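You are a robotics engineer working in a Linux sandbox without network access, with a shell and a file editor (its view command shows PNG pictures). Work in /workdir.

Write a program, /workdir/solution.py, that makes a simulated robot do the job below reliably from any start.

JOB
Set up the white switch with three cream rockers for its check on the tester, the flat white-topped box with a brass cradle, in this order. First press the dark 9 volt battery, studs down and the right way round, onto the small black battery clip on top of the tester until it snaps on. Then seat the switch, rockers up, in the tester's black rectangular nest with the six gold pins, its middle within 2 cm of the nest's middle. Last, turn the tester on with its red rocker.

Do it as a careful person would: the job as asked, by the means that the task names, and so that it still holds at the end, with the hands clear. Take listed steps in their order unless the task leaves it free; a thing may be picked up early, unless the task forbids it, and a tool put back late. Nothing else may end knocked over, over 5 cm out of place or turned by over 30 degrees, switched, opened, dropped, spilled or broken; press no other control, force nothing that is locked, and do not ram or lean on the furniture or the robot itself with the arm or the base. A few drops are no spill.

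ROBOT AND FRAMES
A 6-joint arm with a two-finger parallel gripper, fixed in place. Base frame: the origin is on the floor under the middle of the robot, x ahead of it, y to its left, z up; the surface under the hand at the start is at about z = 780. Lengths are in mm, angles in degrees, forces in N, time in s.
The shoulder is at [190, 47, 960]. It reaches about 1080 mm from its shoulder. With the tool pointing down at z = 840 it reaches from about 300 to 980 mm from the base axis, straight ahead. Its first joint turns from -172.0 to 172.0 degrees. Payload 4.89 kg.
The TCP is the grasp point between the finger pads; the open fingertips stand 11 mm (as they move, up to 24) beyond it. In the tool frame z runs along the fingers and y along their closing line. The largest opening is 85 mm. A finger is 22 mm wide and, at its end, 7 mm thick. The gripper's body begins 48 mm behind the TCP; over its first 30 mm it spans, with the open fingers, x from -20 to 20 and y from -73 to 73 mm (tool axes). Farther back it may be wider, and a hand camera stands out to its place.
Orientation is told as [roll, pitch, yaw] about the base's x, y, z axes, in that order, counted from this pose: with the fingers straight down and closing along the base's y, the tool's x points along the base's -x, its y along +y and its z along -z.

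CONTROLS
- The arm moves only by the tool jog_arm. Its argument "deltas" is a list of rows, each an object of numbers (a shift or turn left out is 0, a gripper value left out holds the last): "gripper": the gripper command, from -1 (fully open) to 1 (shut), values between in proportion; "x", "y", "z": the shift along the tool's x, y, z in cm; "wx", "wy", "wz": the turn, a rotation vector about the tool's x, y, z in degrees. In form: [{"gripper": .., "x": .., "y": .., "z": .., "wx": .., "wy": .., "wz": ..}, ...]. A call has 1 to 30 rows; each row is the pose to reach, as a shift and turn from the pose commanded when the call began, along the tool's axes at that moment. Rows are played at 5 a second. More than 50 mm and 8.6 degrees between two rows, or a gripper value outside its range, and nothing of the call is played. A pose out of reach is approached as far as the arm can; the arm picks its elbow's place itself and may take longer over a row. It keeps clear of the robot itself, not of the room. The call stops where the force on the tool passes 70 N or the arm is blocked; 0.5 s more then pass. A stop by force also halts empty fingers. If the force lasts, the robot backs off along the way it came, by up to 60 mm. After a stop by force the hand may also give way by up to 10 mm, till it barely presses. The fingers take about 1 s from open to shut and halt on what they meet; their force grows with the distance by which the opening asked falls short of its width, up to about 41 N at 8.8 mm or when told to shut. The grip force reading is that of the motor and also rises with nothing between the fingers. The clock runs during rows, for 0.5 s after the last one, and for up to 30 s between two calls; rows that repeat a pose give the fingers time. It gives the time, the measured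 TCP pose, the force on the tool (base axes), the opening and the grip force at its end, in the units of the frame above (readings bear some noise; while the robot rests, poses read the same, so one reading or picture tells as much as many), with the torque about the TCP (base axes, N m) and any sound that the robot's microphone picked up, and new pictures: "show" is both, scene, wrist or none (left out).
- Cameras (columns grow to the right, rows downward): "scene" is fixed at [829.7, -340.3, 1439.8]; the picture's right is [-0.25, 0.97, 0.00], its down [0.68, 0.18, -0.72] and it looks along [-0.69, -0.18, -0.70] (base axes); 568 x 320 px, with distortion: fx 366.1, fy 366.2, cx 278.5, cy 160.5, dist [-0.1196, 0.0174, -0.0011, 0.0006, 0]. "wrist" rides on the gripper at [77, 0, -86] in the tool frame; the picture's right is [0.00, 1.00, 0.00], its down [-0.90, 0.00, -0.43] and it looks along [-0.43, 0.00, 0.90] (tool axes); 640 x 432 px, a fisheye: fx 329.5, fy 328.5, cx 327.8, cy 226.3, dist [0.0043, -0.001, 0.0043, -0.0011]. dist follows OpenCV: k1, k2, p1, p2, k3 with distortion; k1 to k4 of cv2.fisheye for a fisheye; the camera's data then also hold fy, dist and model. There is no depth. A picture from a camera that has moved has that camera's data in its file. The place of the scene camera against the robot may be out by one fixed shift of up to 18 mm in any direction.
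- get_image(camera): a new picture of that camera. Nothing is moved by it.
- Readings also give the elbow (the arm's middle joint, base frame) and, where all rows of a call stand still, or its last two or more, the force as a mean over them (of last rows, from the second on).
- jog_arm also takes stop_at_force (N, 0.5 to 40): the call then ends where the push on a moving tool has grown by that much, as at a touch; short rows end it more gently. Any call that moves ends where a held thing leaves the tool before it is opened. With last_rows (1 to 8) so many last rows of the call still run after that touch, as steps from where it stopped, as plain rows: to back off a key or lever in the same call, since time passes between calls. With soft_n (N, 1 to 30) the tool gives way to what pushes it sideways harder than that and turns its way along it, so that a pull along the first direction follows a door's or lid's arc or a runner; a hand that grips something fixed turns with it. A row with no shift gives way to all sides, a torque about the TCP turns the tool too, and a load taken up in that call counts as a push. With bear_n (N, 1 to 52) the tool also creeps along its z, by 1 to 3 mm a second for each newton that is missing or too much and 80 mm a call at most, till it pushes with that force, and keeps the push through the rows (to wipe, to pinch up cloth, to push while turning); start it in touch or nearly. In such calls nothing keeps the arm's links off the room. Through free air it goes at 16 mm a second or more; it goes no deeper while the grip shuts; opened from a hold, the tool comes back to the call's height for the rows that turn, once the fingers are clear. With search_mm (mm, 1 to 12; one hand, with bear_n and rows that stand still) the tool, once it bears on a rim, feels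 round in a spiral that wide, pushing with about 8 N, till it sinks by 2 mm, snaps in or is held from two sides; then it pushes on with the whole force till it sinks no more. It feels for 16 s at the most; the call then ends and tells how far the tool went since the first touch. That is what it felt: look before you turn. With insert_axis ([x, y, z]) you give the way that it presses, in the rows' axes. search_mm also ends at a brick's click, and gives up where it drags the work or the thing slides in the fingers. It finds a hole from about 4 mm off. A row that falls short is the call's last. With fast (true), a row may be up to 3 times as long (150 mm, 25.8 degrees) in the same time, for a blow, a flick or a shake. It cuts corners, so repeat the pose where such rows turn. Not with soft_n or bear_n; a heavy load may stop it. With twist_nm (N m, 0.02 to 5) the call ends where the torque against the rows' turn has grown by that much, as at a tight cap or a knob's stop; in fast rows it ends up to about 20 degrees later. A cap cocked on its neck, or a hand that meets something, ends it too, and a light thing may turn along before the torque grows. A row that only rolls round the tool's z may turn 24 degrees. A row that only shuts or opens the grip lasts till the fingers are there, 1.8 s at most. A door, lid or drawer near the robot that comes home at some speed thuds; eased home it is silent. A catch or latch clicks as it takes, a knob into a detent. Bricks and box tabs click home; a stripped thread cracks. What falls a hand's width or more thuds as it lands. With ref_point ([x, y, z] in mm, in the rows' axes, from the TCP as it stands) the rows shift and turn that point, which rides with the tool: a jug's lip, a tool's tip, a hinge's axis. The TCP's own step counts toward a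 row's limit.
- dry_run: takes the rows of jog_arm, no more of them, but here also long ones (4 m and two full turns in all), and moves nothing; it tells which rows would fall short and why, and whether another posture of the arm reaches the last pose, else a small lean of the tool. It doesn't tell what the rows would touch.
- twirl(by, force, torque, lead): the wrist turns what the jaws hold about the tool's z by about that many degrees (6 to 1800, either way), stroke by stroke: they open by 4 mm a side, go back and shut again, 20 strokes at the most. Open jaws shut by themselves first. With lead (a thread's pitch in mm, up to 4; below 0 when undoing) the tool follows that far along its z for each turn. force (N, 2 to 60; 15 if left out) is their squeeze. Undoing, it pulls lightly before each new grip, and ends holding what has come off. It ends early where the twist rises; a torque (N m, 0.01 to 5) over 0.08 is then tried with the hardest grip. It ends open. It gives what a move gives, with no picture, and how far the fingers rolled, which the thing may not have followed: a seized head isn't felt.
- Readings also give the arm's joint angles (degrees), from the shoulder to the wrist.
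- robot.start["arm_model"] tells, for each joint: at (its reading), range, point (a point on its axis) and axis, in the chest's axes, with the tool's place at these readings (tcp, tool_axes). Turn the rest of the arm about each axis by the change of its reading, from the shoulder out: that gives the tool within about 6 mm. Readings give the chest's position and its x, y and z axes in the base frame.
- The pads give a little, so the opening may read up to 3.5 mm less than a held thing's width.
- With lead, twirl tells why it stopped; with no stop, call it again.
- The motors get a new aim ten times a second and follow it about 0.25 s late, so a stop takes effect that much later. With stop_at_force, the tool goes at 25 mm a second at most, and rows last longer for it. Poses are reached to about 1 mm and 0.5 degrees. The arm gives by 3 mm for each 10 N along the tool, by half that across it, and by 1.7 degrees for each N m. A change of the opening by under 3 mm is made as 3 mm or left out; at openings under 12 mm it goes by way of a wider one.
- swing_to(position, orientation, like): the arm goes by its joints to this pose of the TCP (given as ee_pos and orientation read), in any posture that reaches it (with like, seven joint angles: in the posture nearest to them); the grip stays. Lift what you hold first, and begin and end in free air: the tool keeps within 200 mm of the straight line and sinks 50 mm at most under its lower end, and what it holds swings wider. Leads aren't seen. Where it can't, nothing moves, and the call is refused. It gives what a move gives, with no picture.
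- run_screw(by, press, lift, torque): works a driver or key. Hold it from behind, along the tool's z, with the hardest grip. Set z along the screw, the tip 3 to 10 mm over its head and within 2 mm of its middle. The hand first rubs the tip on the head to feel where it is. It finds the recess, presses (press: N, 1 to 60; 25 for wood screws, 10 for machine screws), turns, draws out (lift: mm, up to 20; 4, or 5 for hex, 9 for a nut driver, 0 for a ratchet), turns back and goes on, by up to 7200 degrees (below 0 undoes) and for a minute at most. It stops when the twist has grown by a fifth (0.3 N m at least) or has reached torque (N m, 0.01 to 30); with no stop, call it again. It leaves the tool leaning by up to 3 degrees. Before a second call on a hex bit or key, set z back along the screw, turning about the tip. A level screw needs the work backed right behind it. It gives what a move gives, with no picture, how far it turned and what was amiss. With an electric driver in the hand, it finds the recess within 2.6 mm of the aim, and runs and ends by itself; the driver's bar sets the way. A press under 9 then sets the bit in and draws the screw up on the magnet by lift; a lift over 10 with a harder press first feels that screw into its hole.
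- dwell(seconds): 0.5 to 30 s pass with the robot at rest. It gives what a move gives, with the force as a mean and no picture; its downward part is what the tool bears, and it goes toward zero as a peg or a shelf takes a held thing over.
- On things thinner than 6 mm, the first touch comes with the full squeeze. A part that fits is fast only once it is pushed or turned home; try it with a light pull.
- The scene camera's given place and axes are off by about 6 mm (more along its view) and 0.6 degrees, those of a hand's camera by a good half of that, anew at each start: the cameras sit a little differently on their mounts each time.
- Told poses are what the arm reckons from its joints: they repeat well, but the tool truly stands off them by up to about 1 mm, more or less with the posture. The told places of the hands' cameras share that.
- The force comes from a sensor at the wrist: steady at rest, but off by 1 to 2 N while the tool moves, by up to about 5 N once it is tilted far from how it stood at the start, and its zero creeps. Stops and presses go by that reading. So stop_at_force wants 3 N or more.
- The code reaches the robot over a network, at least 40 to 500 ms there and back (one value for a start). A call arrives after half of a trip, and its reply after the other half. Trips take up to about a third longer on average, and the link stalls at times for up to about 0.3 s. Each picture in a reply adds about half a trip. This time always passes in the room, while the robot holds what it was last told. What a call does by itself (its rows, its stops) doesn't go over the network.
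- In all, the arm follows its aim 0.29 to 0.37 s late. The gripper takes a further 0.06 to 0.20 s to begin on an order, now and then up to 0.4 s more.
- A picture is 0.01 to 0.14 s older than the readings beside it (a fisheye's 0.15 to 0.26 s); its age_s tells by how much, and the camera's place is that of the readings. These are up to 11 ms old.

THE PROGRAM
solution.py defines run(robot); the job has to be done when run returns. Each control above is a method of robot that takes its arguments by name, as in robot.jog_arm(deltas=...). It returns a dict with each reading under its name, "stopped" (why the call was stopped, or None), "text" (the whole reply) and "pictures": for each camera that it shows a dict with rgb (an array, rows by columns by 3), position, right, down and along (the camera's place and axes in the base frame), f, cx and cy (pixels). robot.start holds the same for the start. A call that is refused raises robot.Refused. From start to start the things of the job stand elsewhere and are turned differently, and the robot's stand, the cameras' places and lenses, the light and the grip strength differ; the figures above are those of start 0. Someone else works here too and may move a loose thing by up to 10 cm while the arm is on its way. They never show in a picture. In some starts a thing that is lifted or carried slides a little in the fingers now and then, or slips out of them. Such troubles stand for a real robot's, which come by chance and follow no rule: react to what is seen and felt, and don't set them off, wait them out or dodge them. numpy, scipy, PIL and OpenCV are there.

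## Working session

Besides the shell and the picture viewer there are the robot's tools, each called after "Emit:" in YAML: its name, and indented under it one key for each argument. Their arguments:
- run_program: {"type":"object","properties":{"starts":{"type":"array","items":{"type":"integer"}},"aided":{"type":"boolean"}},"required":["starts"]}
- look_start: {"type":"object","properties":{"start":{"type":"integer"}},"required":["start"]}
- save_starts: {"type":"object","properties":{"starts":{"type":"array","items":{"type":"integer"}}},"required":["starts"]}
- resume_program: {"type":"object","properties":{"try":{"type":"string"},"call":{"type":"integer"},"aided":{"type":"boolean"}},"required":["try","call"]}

Start 0 reads:
clock: 0.0
ee_pos: [334.6, -369.9, 1029.3]
orientation: [0.0, 0.0, 0.0]
wrist_force: [0.0, 0.0, 0.0]
torque: [0.0, 0.0, 0.0]
gripper_width: 85.2
finger_force: 0.0
joint angles: [-70.3, -4.7, 0.0, 111.3, 106.6, 90.0, -70.3]
elbow: [54.9, 35.1, 1383.8]
chest position: [-0.0, -0.1, 960.0]
chest axes: [[1.0, 0.0, 0.0], [0.0, 1.0, 0.0], [0.0, 0.0, 1.0]]
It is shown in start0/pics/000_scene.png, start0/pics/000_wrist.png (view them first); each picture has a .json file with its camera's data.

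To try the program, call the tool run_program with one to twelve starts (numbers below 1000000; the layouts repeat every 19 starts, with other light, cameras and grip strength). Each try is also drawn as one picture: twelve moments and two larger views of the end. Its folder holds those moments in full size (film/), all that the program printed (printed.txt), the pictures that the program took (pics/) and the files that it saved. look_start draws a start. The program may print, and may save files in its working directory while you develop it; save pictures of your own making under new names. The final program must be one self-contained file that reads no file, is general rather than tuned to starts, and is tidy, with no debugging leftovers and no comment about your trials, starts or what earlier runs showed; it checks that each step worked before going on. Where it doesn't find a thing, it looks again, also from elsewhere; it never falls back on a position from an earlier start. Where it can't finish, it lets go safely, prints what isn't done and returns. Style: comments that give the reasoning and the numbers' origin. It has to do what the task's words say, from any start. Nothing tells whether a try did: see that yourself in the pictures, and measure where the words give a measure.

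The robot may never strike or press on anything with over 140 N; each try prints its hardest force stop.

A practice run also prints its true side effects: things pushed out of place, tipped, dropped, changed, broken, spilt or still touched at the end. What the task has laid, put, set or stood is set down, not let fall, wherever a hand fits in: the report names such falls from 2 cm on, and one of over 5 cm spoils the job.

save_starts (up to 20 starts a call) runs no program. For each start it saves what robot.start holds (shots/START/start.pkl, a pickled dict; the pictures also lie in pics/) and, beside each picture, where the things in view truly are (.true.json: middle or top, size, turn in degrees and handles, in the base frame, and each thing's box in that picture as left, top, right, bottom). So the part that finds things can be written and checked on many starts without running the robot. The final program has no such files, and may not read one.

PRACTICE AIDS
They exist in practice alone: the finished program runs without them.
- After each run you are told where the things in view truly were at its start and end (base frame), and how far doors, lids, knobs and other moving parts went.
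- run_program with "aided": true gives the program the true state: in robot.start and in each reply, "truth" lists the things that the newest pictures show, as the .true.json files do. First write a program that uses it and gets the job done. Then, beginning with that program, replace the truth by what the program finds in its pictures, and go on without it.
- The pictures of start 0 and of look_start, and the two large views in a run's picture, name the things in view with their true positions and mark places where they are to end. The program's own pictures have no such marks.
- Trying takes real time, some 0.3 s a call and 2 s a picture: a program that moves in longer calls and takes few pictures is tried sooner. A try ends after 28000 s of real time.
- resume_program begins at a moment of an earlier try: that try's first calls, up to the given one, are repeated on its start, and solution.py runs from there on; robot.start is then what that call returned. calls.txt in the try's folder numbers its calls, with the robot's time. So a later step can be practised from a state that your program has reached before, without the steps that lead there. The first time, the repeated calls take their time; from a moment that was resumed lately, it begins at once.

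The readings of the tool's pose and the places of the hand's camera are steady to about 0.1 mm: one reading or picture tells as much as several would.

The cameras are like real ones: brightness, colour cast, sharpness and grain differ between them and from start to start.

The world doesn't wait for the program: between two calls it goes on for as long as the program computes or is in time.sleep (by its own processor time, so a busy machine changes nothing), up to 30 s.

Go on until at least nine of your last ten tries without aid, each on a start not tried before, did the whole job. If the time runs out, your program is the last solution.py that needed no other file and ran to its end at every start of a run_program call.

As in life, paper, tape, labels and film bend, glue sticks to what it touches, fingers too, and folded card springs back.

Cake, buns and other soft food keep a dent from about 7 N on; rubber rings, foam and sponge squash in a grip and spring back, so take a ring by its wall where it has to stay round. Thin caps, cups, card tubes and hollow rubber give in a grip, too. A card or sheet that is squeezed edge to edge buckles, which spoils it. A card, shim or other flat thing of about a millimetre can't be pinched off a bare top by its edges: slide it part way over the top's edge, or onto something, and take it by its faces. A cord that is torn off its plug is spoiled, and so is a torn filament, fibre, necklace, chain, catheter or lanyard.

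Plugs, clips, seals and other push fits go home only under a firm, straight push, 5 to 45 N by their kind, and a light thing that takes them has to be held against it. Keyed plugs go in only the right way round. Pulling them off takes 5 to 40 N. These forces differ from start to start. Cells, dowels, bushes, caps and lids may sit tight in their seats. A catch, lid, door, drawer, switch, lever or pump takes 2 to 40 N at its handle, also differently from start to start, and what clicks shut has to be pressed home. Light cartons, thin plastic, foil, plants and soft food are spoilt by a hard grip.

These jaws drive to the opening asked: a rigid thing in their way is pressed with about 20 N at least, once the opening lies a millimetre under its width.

```bash
cd /workdir; ls -laR . | head -50; cat start0/pics/*.json; nproc; free -g; python3 -V; python3 -c "import cv2, scipy, numpy; print(cv2.__version__, scipy.__version__, numpy.__version__)"
```

```text
.:
total 16
drwxr-xr-x  4 agent agent 4096 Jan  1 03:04 .
drwxr-xr-x 22 root  root  4096 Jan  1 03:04 ..
drwxr-xr-x  2 agent agent 4096 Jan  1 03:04 pics
drwxr-xr-x  3 agent agent 4096 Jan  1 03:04 start0

./pics:
total 8
drwxr-xr-x 2 agent agent 4096 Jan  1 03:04 .
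drwxr-xr-x 4 agent agent 4096 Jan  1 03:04 ..

./start0:
total 12
drwxr-xr-x 3 agent agent 4096 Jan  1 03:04 .
drwxr-xr-x 4 agent agent 4096 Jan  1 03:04 ..
drwxr-xr-x 2 agent agent 4096 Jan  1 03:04 pics

./start0/pics:
total 676
drwxr-xr-x 2 agent agent   4096 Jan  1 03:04 .
drwxr-xr-x 3 agent agent   4096 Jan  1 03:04 ..
-rw-r--r-- 1 agent agent    275 Jan  1  1970 000_scene.json
-rw-r--r-- 1 agent agent 283974 Jan  1  1970 000_scene.png
-rw-r--r-- 1 agent agent    271 Jan  1  1970 000_wrist.json
-rw-r--r-- 1 agent agent 389045 Jan  1  1970 000_wrist.png
{"position": [829.7, -340.3, 1439.8], "right": [-0.2516, 0.9678, 0.0], "down": [0.6753, 0.1755, -0.7163], "along": [-0.6933, -0.1802, -0.6978], "f": 366.1, "cx": 278.5, "cy": 160.5, "fy": 366.2, "dist": [-0.1196, 0.0174, -0.0011, 0.0006, 0], "model": "radial", "age_s": 0.05}{"position": [257.8, -370.0, 1116.6], "right": [0.001, 1.0, -0.0004], "down": [0.9035, -0.0007, 0.4286], "along": [0.4286, -0.0009, -0.9035], "f": 329.5, "cx": 327.8, "cy": 226.3, "fy": 328.5, "dist": [0.0043, -0.001, 0.0043, -0.0011], "model": "fisheye", "age_s": 0.221}2
               total        used        free      shared  buff/cache   available
Mem:               3           0           3           0           0           3
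Swap:              0           0           0
Python 3.13.15
4.12.0 1.16.1 2.3.5
```

View /workdir/start0/pics/000_scene.png

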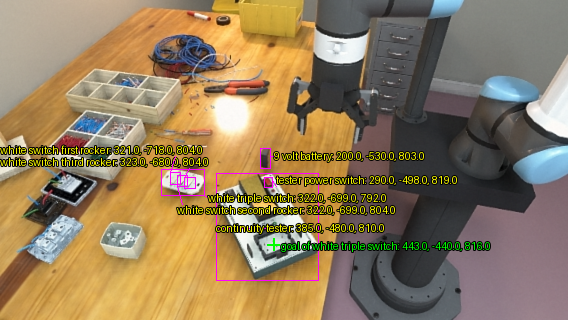

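View /workdir/start0/pics/000_wrist.png

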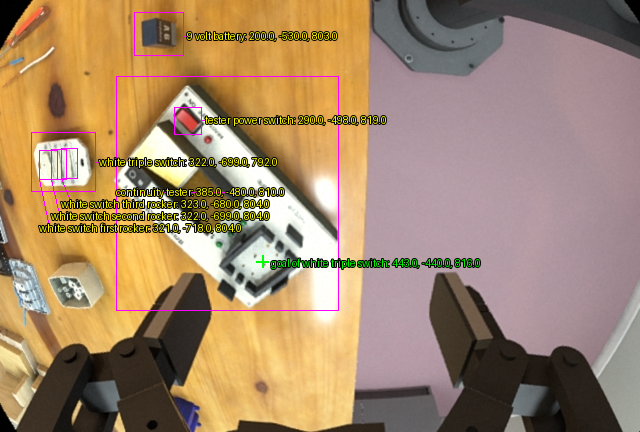

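Emit:
save_starts:
  starts: [0,1,2,3,4,5,6,7,8,9,10,11,12,13,14,15,16,17,18]

```text
shots/0: start.pkl, pics/000_scene.true.json, pics/000_wrist.true.json
shots/1: start.pkl, pics/000_scene.true.json, pics/000_wrist.true.json
shots/2: start.pkl, pics/000_scene.true.json, pics/000_wrist.true.json
shots/3: start.pkl, pics/000_scene.true.json, pics/000_wrist.true.json
shots/4: start.pkl, pics/000_scene.true.json, pics/000_wrist.true.json
shots/5: start.pkl, pics/000_scene.true.json, pics/000_wrist.true.json
shots/6: start.pkl, pics/000_scene.true.json, pics/000_wrist.true.json
shots/7: start.pkl, pics/000_scene.true.json, pics/000_wrist.true.json
shots/8: start.pkl, pics/000_scene.true.json, pics/000_wrist.true.json
shots/9: start.pkl, pics/000_scene.true.json, pics/000_wrist.true.json
shots/10: start.pkl, pics/000_scene.true.json, pics/000_wrist.true.json
shots/11: start.pkl, pics/000_scene.true.json, pics/000_wrist.true.json
shots/12: start.pkl, pics/000_scene.true.json, pics/000_wrist.true.json
shots/13: start.pkl, pics/000_scene.true.json, pics/000_wrist.true.json
shots/14: start.pkl, pics/000_scene.true.json, pics/000_wrist.true.json
shots/15: start.pkl, pics/000_scene.true.json, pics/000_wrist.true.json
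shots/16: start.pkl, pics/000_scene.true.json, pics/000_wrist.true.json
shots/17: start.pkl, pics/000_scene.true.json, pics/000_wrist.true.json
shots/18: start.pkl, pics/000_scene.true.json, pics/000_wrist.true.json
```

```bash
cd /workdir; ls -R shots/0; cat shots/0/pics/*.true.json; echo; python3 -c "
import pickle
d=pickle.load(open('shots/0/start.pkl','rb'))
for k,v in d.items():
    if k=='pictures':
        for c,p in v.items():
            print(c,{a:(b if a!='rgb' else b.shape) for a,b in p.items()})
    else: print(k,':',v)
"
```

```text
shots/0:
pics
start.pkl

shots/0/pics:
000_scene.json
000_scene.png
000_scene.true.json
000_wrist.json
000_wrist.png
000_wrist.true.json
{"time_s": 0.0, "things": [{"name": "continuity tester", "centre": [385.0, -480.0, 810.0], "size": [220.0, 140.0, 60.0], "yaw": -140.0, "tilt": 0, "foot_top_z": [780.0, 840.0], "box": [216, 173, 318, 280]}, {"name": "white triple switch", "centre": [322.0, -699.0, 792.0], "size": [58.0, 100.0, 25.0], "yaw": 177.0, "tilt": 0, "foot_top_z": [780.0, 805.0], "box": [161, 169, 204, 195]}, {"name": "tester nest", "top": [443.0, -440.0, 816.0], "size": [61.0, 103.0], "yaw": -140.0}, {"name": "tester power switch", "centre": [290.0, -498.0, 819.0], "moves": "turns", "axis": [0.65, -0.76, 0.0], "pivot": [290.0, -498.0, 818.0], "now": -7.0, "shut_open": [-7.0, 7.0], "box": [264, 177, 272, 187]}, {"name": "9 volt battery", "centre": [200.0, -530.0, 803.0], "size": [26.0, 17.0, 46.0], "yaw": 180.0, "tilt": 0, "foot_top_z": [780.0, 827.0], "box": [260, 148, 270, 168]}, {"name": "white switch third rocker", "centre": [323.0, -680.0, 804.0], "moves": "turns", "axis": [-0.06, -1.0, 0.0], "pivot": [323.0, -680.0, 804.0], "now": 7.0, "shut_open": [-7.0, 7.0], "box": [184, 177, 195, 188]}, {"name": "white switch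 second rocker", "centre": [322.0, -699.0, 804.0], "moves": "turns", "axis": [-0.06, -1.0, 0.0], "pivot": [322.0, -699.0, 804.0], "now": 7.0, "shut_open": [-7.0, 7.0], "box": [177, 175, 187, 186]}, {"name": "white switch first rocker", "centre": [321.0, -718.0, 804.0], "moves": "turns", "axis": [-0.06, -1.0, 0.0], "pivot": [321.0, -718.0, 804.0], "now": -7.0, "shut_open": [-7.0, 7.0], "box": [170, 172, 180, 184]}]}{"time_s": 0.0, "things": [{"name": "continuity tester", "centre": [385.0, -480.0, 810.0], "size": [220.0, 140.0, 60.0], "yaw": -140.0, "tilt": 0, "foot_top_z": [780.0, 840.0], "box": [116, 76, 338, 310]}, {"name": "white triple switch", "centre": [322.0, -699.0, 792.0], "size": [58.0, 100.0, 25.0], "yaw": 177.0, "tilt": 0, "foot_top_z": [780.0, 805.0], "box": [31, 132, 95, 191]}, {"name": "tester nest", "top": [443.0, -440.0, 816.0], "size": [61.0, 103.0], "yaw": -140.0}, {"name": "tester power switch", "centre": [290.0, -498.0, 819.0], "moves": "turns", "axis": [0.65, -0.76, 0.0], "pivot": [290.0, -498.0, 818.0], "now": -7.0, "shut_open": [-7.0, 7.0], "box": [174, 107, 201, 134]}, {"name": "9 volt battery", "centre": [200.0, -530.0, 803.0], "size": [26.0, 17.0, 46.0], "yaw": 180.0, "tilt": 0, "foot_top_z": [780.0, 827.0], "box": [134, 12, 183, 55]}, {"name": "white switch third rocker", "centre": [323.0, -680.0, 804.0], "moves": "turns", "axis": [-0.06, -1.0, 0.0], "pivot": [323.0, -680.0, 804.0], "now": 7.0, "shut_open": [-7.0, 7.0], "box": [61, 148, 77, 178]}, {"name": "white switch second rocker", "centre": [322.0, -699.0, 804.0], "moves": "turns", "axis": [-0.06, -1.0, 0.0], "pivot": [322.0, -699.0, 804.0], "now": 7.0, "shut_open": [-7.0, 7.0], "box": [51, 149, 66, 179]}, {"name": "white switch first rocker", "centre": [321.0, -718.0, 804.0], "moves": "turns",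 "axis": [-0.06, -1.0, 0.0], "pivot": [321.0, -718.0, 804.0], "now": -7.0, "shut_open": [-7.0, 7.0], "box": [39, 150, 57, 179]}]}
stopped : None
text : clock: 0.0
ee_pos: [334.6, -369.9, 1029.3]
orientation: [0.0, 0.0, 0.0]
wrist_force: [0.0, 0.0, 0.0]
torque: [0.0, 0.0, 0.0]
gripper_width: 85.2
finger_force: 0.0
joint angles: [-70.3, -4.7, 0.0, 111.3, 106.6, 90.0, -70.3]
elbow: [54.9, 35.1, 1383.8]
chest position: [-0.0, -0.1, 960.0]
chest axes: [[1.0, 0.0, 0.0], [0.0, 1.0, 0.0], [0.0, 0.0, 1.0]]
clock : 0.0
ee_pos : [334.6, -369.9, 1029.3]
orientation : [0.0, 0.0, 0.0]
wrist_force : [0.0, 0.0, 0.0]
torque : [0.0, 0.0, 0.0]
gripper_width : 85.2
finger_force : 0.0
joint angles : [-70.3, -4.7, 0.0, 111.3, 106.6, 90.0, -70.3]
elbow : [54.9, 35.1, 1383.8]
chest position : [-0.0, -0.1, 960.0]
chest axes : [[1.0, 0.0, 0.0], [0.0, 1.0, 0.0], [0.0, 0.0, 1.0]]
scene {'position': array([ 829.7, -340.3, 1439.8]), 'right': array([-0.2516,  0.9678,  0.    ]), 'down': array([ 0.6753,  0.1755, -0.7163]), 'along': array([-0.6933, -0.1802, -0.6978]), 'f': 366.1, 'cx': 278.5, 'cy': 160.5, 'fy': 366.2, 'dist': array([-0.1196,  0.0174, -0.0011,  0.0006,  0.    ]), 'model': 'radial', 'age_s': 0.05, 'rgb': (320, 568, 3)}
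wrist {'position': array([ 257.8, -370. , 1116.6]), 'right': array([ 1.e-03,  1.e+00, -4.e-04]), 'down': array([ 9.035e-01, -7.000e-04,  4.286e-01]), 'along': array([ 4.286e-01, -9.000e-04, -9.035e-01]), 'f': 329.5, 'cx': 327.8, 'cy': 226.3, 'fy': 328.5, 'dist': array([ 0.0043, -0.001 ,  0.0043, -0.0011]), 'model': 'fisheye', 'age_s': 0.221, 'rgb': (432, 640, 3)}
arm_model : {'at': [-70.29, -4.71, 0.0, 111.34, 106.65, 90.02, -70.29], 'range': [[-170.0, 170.0], [-95.0, 112.0], [0.0, 0.0], [2.0, 164.0], [-66.0, 273.0], [-170.0, 170.0], [-175.0, 175.0]], 'point': [[60.0, 0.0, 0.0], [189.9, 46.5, 0.0], [189.9, 46.5, 0.0], [54.8, 35.2, 423.6], [181.5, -318.4, 311.3], [301.1, -275.6, 311.3], [334.8, -369.7, 211.3]], 'axis': [[0.0, 0.0, 1.0], [0.9414, 0.3372, 0.0], [0.0, 0.0, 0.0], [0.9414, 0.3372, 0.0], [-0.9414, -0.3372, 0.0], [-0.3372, 0.9414, -0.0001], [-0.0003, -0.0002, -1.0]], 'slides': [False, False, False, False, False, False, False], 'tcp': [334.7, -369.8, 69.3], 'tool_axes': [[-1.0, -0.0001, 0.0003], [-0.0001, 1.0, -0.0002], [-0.0003, -0.0002, -1.0]]}
```

```bash
cd /workdir; mkdir -p dev; cat > dev/mont.py <<'E'
import pickle, json, numpy as np, cv2, sys
def load(s): return pickle.load(open(f'/workdir/shots/{s}/start.pkl','rb'))
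def truth(s):
    t={}
    for c in ('scene','wrist'):
        for x in json.load(open(f'/workdir/shots/{s}/pics/000_{c}.true.json'))['things']: t[x['name']]=x
    return t
if __name__=='__main__':
  for s in range(19):
    d=load(s); t=truth(s)
    print(s,d['ee_pos'],d['orientation'],d['joint angles'],d['chest position'],d['pictures']['scene']['position'],d['pictures']['scene']['rgb'].shape,d['pictures']['wrist']['rgb'].shape, d['arm_model']['point'][1])
    for n,x in t.items():
        if 'rocker' in n: continue
        print('    ',n,x.get('centre',x.get('top')),x.get('size'),x.get('yaw'),x.get('tilt'),x.get('foot_top_z'),x.get('now'))
  for c,n in (('scene',3),('wrist',3)):
    for k,rng in enumerate((range(0,9),range(9,18))):
        ims=[cv2.putText(cv2.resize(load(s)['pictures'][c]['rgb'][...,::-1].copy(),(568,320) if c=='scene' else (640,432)),str(s),(5,25),0,1,(0,255,0),2) for s in rng]
        cv2.imwrite(f'/workdir/dev/m_{c}{k}.png',np.vstack([np.hstack(ims[i:i+3]) for i in range(0,9,3)]))
E
python3 dev/mont.py
```

```text
0 [334.6, -369.9, 1029.3] [0.0, 0.0, 0.0] [-70.3, -4.7, 0.0, 111.3, 106.6, 90.0, -70.3] [-0.0, -0.1, 960.0] [ 829.7 -340.3 1439.8] (320, 568, 3) (432, 640, 3) [189.9, 46.5, 0.0]
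     continuity tester [385.0, -480.0, 810.0] [220.0, 140.0, 60.0] -140.0 0 [780.0, 840.0] None
     white triple switch [322.0, -699.0, 792.0] [58.0, 100.0, 25.0] 177.0 0 [780.0, 805.0] None
     tester nest [443.0, -440.0, 816.0] [61.0, 103.0] -140.0 None None None
     tester power switch [290.0, -498.0, 819.0] None None None None -7.0
     9 volt battery [200.0, -530.0, 803.0] [26.0, 17.0, 46.0] 180.0 0 [780.0, 827.0] None
1 [519.3, -240.1, 1029.0] [0.0, 0.0, 0.0] [-42.5, 3.4, 0.0, 103.4, 106.8, 90.0, -42.5] [-0.0, -0.0, 959.9] [ -20.1 -886.7 1610.1] (320, 568, 3) (432, 640, 3) [153.3, 101.7, 0.0]
     continuity tester [438.0, -589.0, 810.0] [220.0, 140.0, 60.0] 66.0 0 [780.0, 840.0] None
     white triple switch [396.0, -828.0, 792.0] [58.0, 100.0, 25.0] 177.0 0 [780.0, 805.0] None
     tester nest [403.0, -650.0, 816.0] [61.0, 103.0] 66.0 None None None
     tester power switch [515.0, -532.0, 819.0] None None None None -7.0
2 [329.2, -451.3, 1018.7] [0.1, 0.0, 0.0] [-73.9, 4.9, 0.0, 103.4, 108.2, 90.0, -73.9] [-0.2, 0.0, 960.0] [  919.5 -1018.5  1451.6] (320, 568, 3) (432, 640, 3) [192.6, 38.2, 0.0]
     continuity tester [598.0, -529.0, 810.0] [220.0, 140.0, 60.0] -24.0 0 [780.0, 840.0] None
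     white triple switch [333.0, -751.0, 792.0] [58.0, 100.0, 25.0] 177.0 0 [780.0, 805.0] None
     tester nest [537.0, -493.0, 816.0] [61.0, 103.0] -24.0 None None None
     tester power switch [655.0, -607.0, 819.0] None None None None -7.0
     9 volt battery [250.0, -480.0, 803.0] [26.0, 17.0, 46.0] 180.0 0 [780.0, 827.0] None
     single-stripped white lead [237.0, -715.0, 782.0] [128.0, 5.0, 3.0] 102.0 0 [780.0, 783.0] None
     clear-handled screwdriver [195.0, -734.0, 788.0] [165.0, 19.0, 17.0] -73.0 0 [780.0, 797.0] None
     single-stripped blue lead [220.0, -762.0, 782.0] [86.0, 4.0, 4.0] 89.0 0 [780.0, 784.0] None
     cream surface socket [558.0, -699.0, 800.0] [58.0, 77.0, 40.0] -174.0 0 [780.0, 819.0] None
     half-stripped blue wire [189.0, -796.0, 782.0] [81.0, 6.0, 4.0] 94.0 0 [780.0, 784.0] None
     hooked white wire [274.0, -811.0, 782.0] [39.0, 23.0, 5.0] 29.0 0 [779.0, 784.0] None
     blue insulation offcut [52.0, -701.0, 782.0] [10.0, 4.0, 4.0] 46.0 0 [780.0, 784.0] None
     copper snippet [64.0, -722.0, 781.0] [20.0, 5.0, 4.0] 41.0 5 [779.0, 784.0] None
3 [-140.6, -762.8, 1053.4] [0.0, 0.0, 0.0] [-114.5, 42.3, 0.0, 44.6, 86.9, 90.0, -114.5] [0.0, 0.1, 960.2] [ 320.9  -52.9 1577.4] (320, 568, 3) (432, 640, 3) [185.6, -57.2, 0.0]
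     continuity tester [418.0, -580.0, 810.0] [220.0, 140.0, 60.0] 84.0 0 [780.0, 840.0] None
     white triple switch [433.0, -787.0, 792.0] [58.0, 100.0, 25.0] 177.0 0 [780.0, 805.0] None
     tester nest [403.0, -649.0, 816.0] [61.0, 103.0] 84.0 None None None
     tester power switch [474.0, -502.0, 819.0] None None None None -7.0
     white cable [-171.0, -929.0, 782.0] None None None None None
     light blue cable [-109.0, -776.0, 788.0] None None None None None
     pliers handle [-75.0, -703.0, 789.0] None None None None 0.0
     dark blue cable [-160.0, -852.0, 783.0] None None None None None
     dark red cable [-189.0, -863.0, 788.0] None None None None None
     orange combination pliers [-45.0, -713.0, 789.0] [203.0, 58.0, 18.0] -69.0 0 [780.0, 798.0] None
     royal blue cable [-223.0, -902.0, 802.0] None None None None None
     royal blue wire coil [-210.0, -912.0, 804.0] None None None None None
     black wire coil [-224.0, -904.0, 801.0] None None None None None
     short red wire [-15.0, -870.0, 782.0] [40.0, 8.0, 4.0] 177.0 0 [780.0, 784.0] None
     dark red wire coil [-114.0, -937.0, 787.0] None None None None None
4 [79.4, -553.6, 1067.3] [0.1, 0.0, 0.0] [-102.0, 7.1, 0.0, 93.5, 100.5, 90.0, -102.0] [0.0, 0.2, 960.0] [ 598.3   92.4 1369.3] (320, 568, 3) (432, 640, 3) [195.0, -28.6, 0.0]
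     continuity tester [470.0, -454.0, 810.0] [220.0, 140.0, 60.0] 76.0 0 [780.0, 840.0] None
     white triple switch [323.0, -675.0, 792.0] [58.0, 100.0, 25.0] 177.0 0 [780.0, 805.0] None
     tester nest [446.0, -520.0, 816.0] [61.0, 103.0] 76.0 None None None
     tester power switch [536.0, -384.0, 819.0] None None None None -7.0
     9 volt battery [250.0, -530.0, 803.0] [26.0, 17.0, 46.0] 180.0 0 [780.0, 827.0] None
     short red wire [-4.0, -800.0, 782.0] [30.0, 4.0, 3.0] 63.0 0 [780.0, 783.0] None
     orange combination pliers [-45.0, -713.0, 789.0] [203.0, 58.0, 18.0] -69.0 0 [780.0, 798.0] None
     pliers handle [-75.0, -703.0, 789.0] None None None None 0.0
     clear-handled screwdriver [195.0, -784.0, 788.0] [165.0, 19.0, 17.0] -73.0 0 [780.0, 797.0] None
     single-stripped white lead [237.0, -765.0, 782.0] [128.0, 5.0, 3.0] 102.0 0 [780.0, 783.0] None
     single-stripped blue lead [220.0, -812.0, 782.0] [86.0, 4.0, 4.0] 89.0 0 [780.0, 784.0] None
     blue insulation offcut [2.0, -825.0, 782.0] [14.0, 5.0, 5.0] 40.0 0 [780.0, 785.0] None
5 [436.9, -342.6, 1035.1] [0.0, 0.0, 0.1] [-57.5, 1.9, 0.0, 104.0, 106.0, 90.0, -57.7] [-0.1, 0.0, 960.0] [-241.8 -580.1 1531.6] (320, 568, 3) (432, 640, 3) [176.4, 74.1, 0.0]
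     continuity tester [355.0, -557.0, 810.0] [220.0, 140.0, 60.0] 111.0 0 [780.0, 840.0] None
     white triple switch [298.0, -788.0, 792.0] [58.0, 100.0, 25.0] 177.0 0 [780.0, 805.0] None
     tester nest [373.0, -625.0, 816.0] [61.0, 103.0] 111.0 None None None
     tester power switch [370.0, -462.0, 819.0] None None None None -7.0
     9 volt battery [200.0, -530.0, 803.0] [26.0, 17.0, 46.0] 180.0 0 [780.0, 827.0] None
6 [-19.0, -560.1, 1029.8] [0.0, 0.0, 0.0] [-111.7, 9.8, 0.0, 96.0, 105.9, 90.0, -111.7] [-0.1, 0.3, 959.9] [  669.2 -1112.8  1404.7] (320, 568, 3) (432, 640, 3) [188.2, -51.0, 0.0]
     continuity tester [588.0, -456.0, 810.0] [220.0, 140.0, 60.0] 124.0 0 [780.0, 840.0] None
     white triple switch [295.0, -721.0, 792.0] [58.0, 100.0, 25.0] 177.0 0 [780.0, 805.0] None
     tester nest [621.0, -518.0, 816.0] [61.0, 103.0] 124.0 None None None
     tester power switch [580.0, -360.0, 819.0] None None None None -7.0
     short red wire [-15.0, -870.0, 782.0] [40.0, 8.0, 4.0] 177.0 0 [780.0, 784.0] None
     orange combination pliers [-45.0, -713.0, 789.0] [203.0, 58.0, 18.0] -69.0 0 [780.0, 798.0] None
     pliers handle [-75.0, -703.0, 789.0] None None None None 0.0
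     light blue cable [-109.0, -776.0, 788.0] None None None None None
     9 volt battery [250.0, -530.0, 803.0] [26.0, 17.0, 46.0] 180.0 0 [780.0, 827.0] None
     blue insulation offcut [2.0, -825.0, 782.0] [14.0, 5.0, 5.0] 40.0 0 [780.0, 785.0] None
     white cable [-150.0, -804.0, 792.0] None None None None None
     clear-handled screwdriver [195.0, -784.0, 788.0] [165.0, 19.0, 17.0] -73.0 0 [780.0, 797.0] None
     copper snippet [4.0, -847.0, 781.0] [31.0, 4.0, 3.0] -168.0 2 [779.0, 783.0] None
7 [61.2, -478.2, 1076.2] [0.0, 0.0, 0.1] [-106.1, -3.7, 0.0, 103.4, 99.7, 90.0, -106.2] [-0.1, -0.1, 959.9] [-215.5 -780.8 1457.2] (320, 568, 3) (432, 640, 3) [192.6, -38.4, 0.0]
     continuity tester [526.0, -530.0, 810.0] [220.0, 140.0, 60.0] 19.0 0 [780.0, 840.0] None
     white triple switch [315.0, -729.0, 792.0] [58.0, 100.0, 25.0] 177.0 0 [780.0, 805.0] None
     tester nest [457.0, -545.0, 816.0] [61.0, 103.0] 19.0 None None None
     tester power switch [621.0, -548.0, 819.0] None None None None -7.0
     9 volt battery [250.0, -530.0, 803.0] [26.0, 17.0, 46.0] 180.0 0 [780.0, 827.0] None
     short red wire [-4.0, -800.0, 782.0] [30.0, 4.0, 3.0] 63.0 0 [780.0, 783.0] None
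     orange combination pliers [-45.0, -713.0, 789.0] [203.0, 58.0, 18.0] -69.0 0 [780.0, 798.0] None
     pliers handle [-75.0, -703.0, 789.0] None None None None 0.0
     clear-handled screwdriver [195.0, -784.0, 788.0] [165.0, 19.0, 17.0] -73.0 0 [780.0, 797.0] None
     single-stripped white lead [237.0, -765.0, 782.0] [128.0, 5.0, 3.0] 102.0 0 [780.0, 783.0] None
     light blue cable [-109.0, -776.0, 788.0] None None None None None
8 [190.3, -445.5, 1031.6] [0.0, -0.1, 0.1] [-90.5, -4.3, 0.0, 110.7, 106.4, 89.9, -90.6] [-0.0, 0.0, 959.9] [ 803.  -611.9 1535.8] (320, 568, 3) (432, 640, 3) [198.0, -1.2, 0.0]
     continuity tester [436.0, -534.0, 810.0] [220.0, 140.0, 60.0] 172.0 0 [780.0, 840.0] None
     white triple switch [45.0, -740.0, 792.0] [58.0, 100.0, 25.0] 177.0 0 [780.0, 805.0] None
     tester nest [504.0, -551.0, 816.0] [61.0, 103.0] 172.0 None None None
     tester power switch [360.0, -475.0, 819.0] None None None None -7.0
     9 volt battery [200.0, -580.0, 803.0] [26.0, 17.0, 46.0] 180.0 0 [780.0, 827.0] None
     clear-handled screwdriver [145.0, -834.0, 788.0] [165.0, 19.0, 17.0] -73.0 0 [780.0, 797.0] None
     single-stripped white lead [187.0, -815.0, 782.0] [128.0, 5.0, 3.0] 102.0 0 [780.0, 783.0] None
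     short red wire [-66.0, -695.0, 782.0] [52.0, 7.0, 4.0] 154.0 0 [780.0, 783.0] None
9 [500.0, -340.9, 1015.9] [0.0, 0.0, 0.0] [-51.7, 9.1, 0.0, 98.9, 108.0, 90.0, -51.7] [0.0, -0.1, 960.0] [ 529.8 -941.8 1567.3] (320, 568, 3) (432, 640, 3) [168.3, 85.5, 0.0]
     continuity tester [603.0, -512.0, 810.0] [220.0, 140.0, 60.0] 107.0 0 [780.0, 840.0] None
     white triple switch [229.0, -652.0, 792.0] [58.0, 100.0, 25.0] 177.0 0 [780.0, 805.0] None
     tester nest [617.0, -581.0, 816.0] [61.0, 103.0] 107.0 None None None
     tester power switch [623.0, -418.0, 819.0] None None None None -7.0
     9 volt battery [250.0, -580.0, 803.0] [26.0, 17.0, 46.0] 180.0 0 [780.0, 827.0] None
10 [135.4, -409.6, 1098.4] [0.0, 0.1, 0.0] [-98.3, -13.1, 0.0, 108.0, 94.9, 90.1, -98.3] [0.1, 0.0, 960.2] [ 800.7 -296.9 1496.6] (320, 568, 3) (432, 640, 3) [196.6, -19.9, 0.0]
     continuity tester [483.0, -526.0, 810.0] [220.0, 140.0, 60.0] -110.0 0 [780.0, 840.0] None
     white triple switch [122.0, -664.0, 792.0] [58.0, 100.0, 25.0] 177.0 0 [780.0, 805.0] None
     tester nest [514.0, -463.0, 816.0] [61.0, 103.0] -110.0 None None None
     tester power switch [410.0, -589.0, 819.0] None None None None -7.0
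     9 volt battery [250.0, -580.0, 803.0] [26.0, 17.0, 46.0] 180.0 0 [780.0, 827.0] None
11 [155.2, -583.5, 1052.7] [-0.1, 0.0, 0.0] [-93.8, 12.5, 0.0, 89.3, 101.9, 90.0, -93.9] [0.1, -0.1, 959.9] [ 911.  -734.6 1434.3] (320, 568, 3) (432, 640, 3) [197.7, -9.2, 0.0]
     continuity tester [334.0, -516.0, 810.0] [220.0, 140.0, 60.0] -103.0 0 [780.0, 840.0] None
     white triple switch [425.0, -887.0, 792.0] [58.0, 100.0, 25.0] 177.0 0 [780.0, 805.0] None
     tester nest [357.0, -450.0, 816.0] [61.0, 103.0] -103.0 None None None
     tester power switch [269.0, -587.0, 819.0] None None None None -7.0
     9 volt battery [200.0, -580.0, 803.0] [26.0, 17.0, 46.0] 180.0 0 [780.0, 827.0] None
     clear-handled screwdriver [145.0, -834.0, 788.0] [165.0, 19.0, 17.0] -73.0 0 [780.0, 797.0] None
     single-stripped white lead [187.0, -815.0, 782.0] [128.0, 5.0, 3.0] 102.0 0 [780.0, 783.0] None
     short red wire [-66.0, -695.0, 782.0] [52.0, 7.0, 4.0] 154.0 0 [780.0, 783.0] None
     single-stripped blue lead [170.0, -862.0, 782.0] [86.0, 4.0, 4.0] 89.0 0 [780.0, 784.0] None
     blue insulation offcut [2.0, -801.0, 782.0] [10.0, 4.0, 4.0] 46.0 0 [780.0, 784.0] None
     copper snippet [14.0, -822.0, 781.0] [20.0, 5.0, 4.0] 41.0 5 [779.0, 784.0] None
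     orange combination pliers [-95.0, -763.0, 789.0] [203.0, 58.0, 18.0] -69.0 0 [780.0, 798.0] None
     red insulation offcut [-3.0, -855.0, 782.0] [12.0, 4.0, 4.0] 46.0 0 [780.0, 784.0] None
     half-stripped blue wire [139.0, -896.0, 782.0] [81.0, 6.0, 4.0] 94.0 0 [780.0, 784.0] None
12 [98.0, -562.4, 1053.7] [0.0, 0.0, 0.0] [-99.9, 8.7, 0.0, 93.7, 102.4, 90.0, -99.9] [-0.3, -0.1, 960.2] [ 692.7 -554.9 1564.5] (320, 568, 3) (432, 640, 3) [195.9, -23.7, 0.0]
     continuity tester [419.0, -442.0, 810.0] [220.0, 140.0, 60.0] 141.0 0 [780.0, 840.0] None
     white triple switch [58.0, -567.0, 792.0] [58.0, 100.0, 25.0] 177.0 0 [780.0, 805.0] None
     tester nest [469.0, -492.0, 816.0] [61.0, 103.0] 141.0 None None None
     tester power switch [383.0, -352.0, 819.0] None None None None -7.0
     9 volt battery [200.0, -480.0, 803.0] [26.0, 17.0, 46.0] 180.0 0 [780.0, 827.0] None
     clear-handled screwdriver [145.0, -734.0, 788.0] [165.0, 19.0, 17.0] -73.0 0 [780.0, 797.0] None
     single-stripped white lead [187.0, -715.0, 782.0] [128.0, 5.0, 3.0] 102.0 0 [780.0, 783.0] None
     short red wire [-66.0, -595.0, 782.0] [52.0, 7.0, 4.0] 154.0 0 [780.0, 783.0] None
     single-stripped blue lead [170.0, -762.0, 782.0] [86.0, 4.0, 4.0] 89.0 0 [780.0, 784.0] None
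     orange combination pliers [-95.0, -663.0, 789.0] [203.0, 58.0, 18.0] -69.0 0 [780.0, 798.0] None
     red insulation offcut [-3.0, -755.0, 782.0] [12.0, 4.0, 4.0] 46.0 0 [780.0, 784.0] None
     copper snippet [10.0, -763.0, 781.0] [28.0, 5.0, 4.0] 163.0 1 [779.0, 783.0] None
     half-stripped blue wire [139.0, -796.0, 782.0] [81.0, 6.0, 4.0] 94.0 0 [780.0, 784.0] None
13 [104.2, -550.8, 1119.7] [-0.1, 0.0, 0.0] [-99.4, 6.0, 0.0, 87.1, 93.2, 90.0, -99.4] [-0.1, 0.2, 960.0] [ 876.1 -244.3 1459.7] (320, 568, 3) (432, 640, 3) [196.1, -22.7, 0.0]
     continuity tester [478.0, -496.0, 810.0] [220.0, 140.0, 60.0] 154.0 0 [780.0, 840.0] None
     white triple switch [380.0, -792.0, 792.0] [58.0, 100.0, 25.0] 177.0 0 [780.0, 805.0] None
     tester nest [537.0, -534.0, 816.0] [61.0, 103.0] 154.0 None None None
     tester power switch [424.0, -416.0, 819.0] None None None None -7.0
     9 volt battery [250.0, -580.0, 803.0] [26.0, 17.0, 46.0] 180.0 0 [780.0, 827.0] None
     short red wire [-16.0, -695.0, 782.0] [52.0, 7.0, 4.0] 154.0 0 [780.0, 783.0] None
     orange combination pliers [-45.0, -763.0, 789.0] [203.0, 58.0, 18.0] -69.0 0 [780.0, 798.0] None
     clear-handled screwdriver [195.0, -834.0, 788.0] [165.0, 19.0, 17.0] -73.0 0 [780.0, 797.0] None
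     pliers handle [-75.0, -753.0, 789.0] None None None None 0.0
     single-stripped white lead [237.0, -815.0, 782.0] [128.0, 5.0, 3.0] 102.0 0 [780.0, 783.0] None
14 [98.3, -548.6, 1113.4] [-0.1, 0.0, 0.0] [-100.1, 5.7, 0.0, 88.3, 94.1, 90.0, -100.1] [-0.0, 0.2, 960.1] [ 951.9 -677.2 1537.1] (320, 568, 3) (432, 640, 3) [195.9, -24.2, 0.0]
     continuity tester [562.0, -439.0, 810.0] [220.0, 140.0, 60.0] -153.0 0 [780.0, 840.0] None
     white triple switch [338.0, -732.0, 792.0] [58.0, 100.0, 25.0] 177.0 0 [780.0, 805.0] None
     tester nest [628.0, -413.0, 816.0] [61.0, 103.0] -153.0 None None None
     tester power switch [466.0, -435.0, 819.0] None None None None -7.0
     9 volt battery [200.0, -480.0, 803.0] [26.0, 17.0, 46.0] 180.0 0 [780.0, 827.0] None
     clear-handled screwdriver [145.0, -734.0, 788.0] [165.0, 19.0, 17.0] -73.0 0 [780.0, 797.0] None
     short red wire [-14.0, -784.0, 781.0] [32.0, 3.0, 3.0] -149.0 0 [780.0, 783.0] None
     single-stripped white lead [187.0, -715.0, 782.0] [128.0, 5.0, 3.0] 102.0 0 [780.0, 783.0] None
     orange combination pliers [-95.0, -663.0, 789.0] [203.0, 58.0, 18.0] -69.0 0 [780.0, 798.0] None
     single-stripped blue lead [170.0, -762.0, 782.0] [86.0, 4.0, 4.0] 89.0 0 [780.0, 784.0] None
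     pliers handle [-125.0, -653.0, 789.0] None None None None 0.0
     half-stripped blue wire [139.0, -796.0, 782.0] [81.0, 6.0, 4.0] 94.0 0 [780.0, 784.0] None
     blue insulation offcut [-48.0, -775.0, 782.0] [14.0, 5.0, 5.0] 40.0 0 [780.0, 785.0] None
15 [436.5, -343.2, 1114.2] [0.0, 0.0, 0.0] [-57.6, 0.1, 0.0, 94.1, 94.2, 90.0, -57.6] [-0.1, -0.0, 960.0] [  80.4 -930.9 1525.1] (320, 568, 3) (432, 640, 3) [176.5, 73.9, 0.0]
     continuity tester [528.0, -455.0, 810.0] [220.0, 140.0, 60.0] 54.0 0 [780.0, 840.0] None
     white triple switch [369.0, -734.0, 792.0] [58.0, 100.0, 25.0] 177.0 0 [780.0, 805.0] None
     tester nest [481.0, -508.0, 816.0] [61.0, 103.0] 54.0 None None None
     tester power switch [615.0, -414.0, 819.0] None None None None -7.0
     9 volt battery [300.0, -530.0, 803.0] [26.0, 17.0, 46.0] 180.0 0 [780.0, 827.0] None
16 [96.2, -569.5, 1094.9] [0.1, 0.0, -0.1] [-99.9, 8.9, 0.0, 87.4, 96.2, 90.0, -99.8] [-0.2, -0.0, 960.0] [  276.9 -1209.5  1426. ] (320, 568, 3) (432, 640, 3) [195.9, -23.8, 0.0]
     continuity tester [521.0, -470.0, 810.0] [220.0, 140.0, 60.0] 47.0 0 [780.0, 840.0] None
     white triple switch [117.0, -742.0, 792.0] [58.0, 100.0, 25.0] 177.0 0 [780.0, 805.0] None
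     tester nest [468.0, -516.0, 816.0] [61.0, 103.0] 47.0 None None None
     tester power switch [613.0, -440.0, 819.0] None None None None -7.0
     9 volt battery [250.0, -530.0, 803.0] [26.0, 17.0, 46.0] 180.0 0 [780.0, 827.0] None
     short red wire [-4.0, -800.0, 782.0] [30.0, 4.0, 3.0] 63.0 0 [780.0, 783.0] None
     orange combination pliers [-45.0, -713.0, 789.0] [203.0, 58.0, 18.0] -69.0 0 [780.0, 798.0] None
     clear-handled screwdriver [195.0, -784.0, 788.0] [165.0, 19.0, 17.0] -73.0 0 [780.0, 797.0] None
     pliers handle [-75.0, -703.0, 789.0] None None None None 0.0
     single-stripped white lead [237.0, -765.0, 782.0] [128.0, 5.0, 3.0] 102.0 0 [780.0, 783.0] None
     single-stripped blue lead [220.0, -812.0, 782.0] [86.0, 4.0, 4.0] 89.0 0 [780.0, 784.0] None
     blue insulation offcut [2.0, -825.0, 782.0] [14.0, 5.0, 5.0] 40.0 0 [780.0, 785.0] None
17 [437.7, -392.9, 1082.0] [0.0, 0.1, 0.0] [-60.3, 5.5, 0.0, 93.2, 98.7, 90.1, -60.3] [0.0, 0.1, 960.1] [-382.5 -493.3 1367. ] (320, 568, 3) (432, 640, 3) [179.9, 68.3, 0.0]
     continuity tester [512.0, -423.0, 810.0] [220.0, 140.0, 60.0] -110.0 0 [780.0, 840.0] None
     white triple switch [394.0, -744.0, 792.0] [58.0, 100.0, 25.0] 177.0 0 [780.0, 805.0] None
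     tester nest [543.0, -360.0, 816.0] [61.0, 103.0] -110.0 None None None
     tester power switch [438.0, -485.0, 819.0] None None None None -7.0
     9 volt battery [200.0, -480.0, 803.0] [26.0, 17.0, 46.0] 180.0 0 [780.0, 827.0] None
     cream surface socket [508.0, -699.0, 800.0] [58.0, 77.0, 40.0] -174.0 0 [780.0, 819.0] None
18 [52.0, -622.5, 1016.7] [0.0, 0.0, 0.0] [-103.2, 17.9, 0.0, 87.8, 105.7, 90.0, -103.2] [-0.0, -0.2, 960.2] [ 718.9 -167.3 1533.2] (320, 568, 3) (432, 640, 3) [194.4, -31.4, 0.0]
     continuity tester [416.0, -422.0, 810.0] [220.0, 140.0, 60.0] 156.0 0 [780.0, 840.0] None
     white triple switch [372.0, -675.0, 792.0] [58.0, 100.0, 25.0] 177.0 0 [780.0, 805.0] None
     tester nest [477.0, -458.0, 816.0] [61.0, 103.0] 156.0 None None None
     tester power switch [359.0, -344.0, 819.0] None None None None -7.0
     short red wire [36.0, -834.0, 781.0] [32.0, 3.0, 3.0] -149.0 0 [780.0, 783.0] None
     orange combination pliers [-45.0, -713.0, 789.0] [203.0, 58.0, 18.0] -69.0 0 [780.0, 798.0] None
     pliers handle [-75.0, -703.0, 789.0] None None None None 0.0
     clear-handled screwdriver [195.0, -784.0, 788.0] [165.0, 19.0, 17.0] -73.0 0 [780.0, 797.0] None
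     9 volt battery [250.0, -530.0, 803.0] [26.0, 17.0, 46.0] 180.0 0 [780.0, 827.0] None
     blue insulation offcut [2.0, -825.0, 782.0] [14.0, 5.0, 5.0] 40.0 0 [780.0, 785.0] None
     light blue cable [-109.0, -776.0, 788.0] None None None None None
     single-stripped white lead [237.0, -765.0, 782.0] [128.0, 5.0, 3.0] 102.0 0 [780.0, 783.0] None
     grey insulation offcut [-18.0, -838.0, 782.0] [11.0, 4.0, 4.0] 61.0 0 [780.0, 784.0] None
     copper snippet [4.0, -847.0, 781.0] [31.0, 4.0, 3.0] -168.0 2 [779.0, 783.0] None
```

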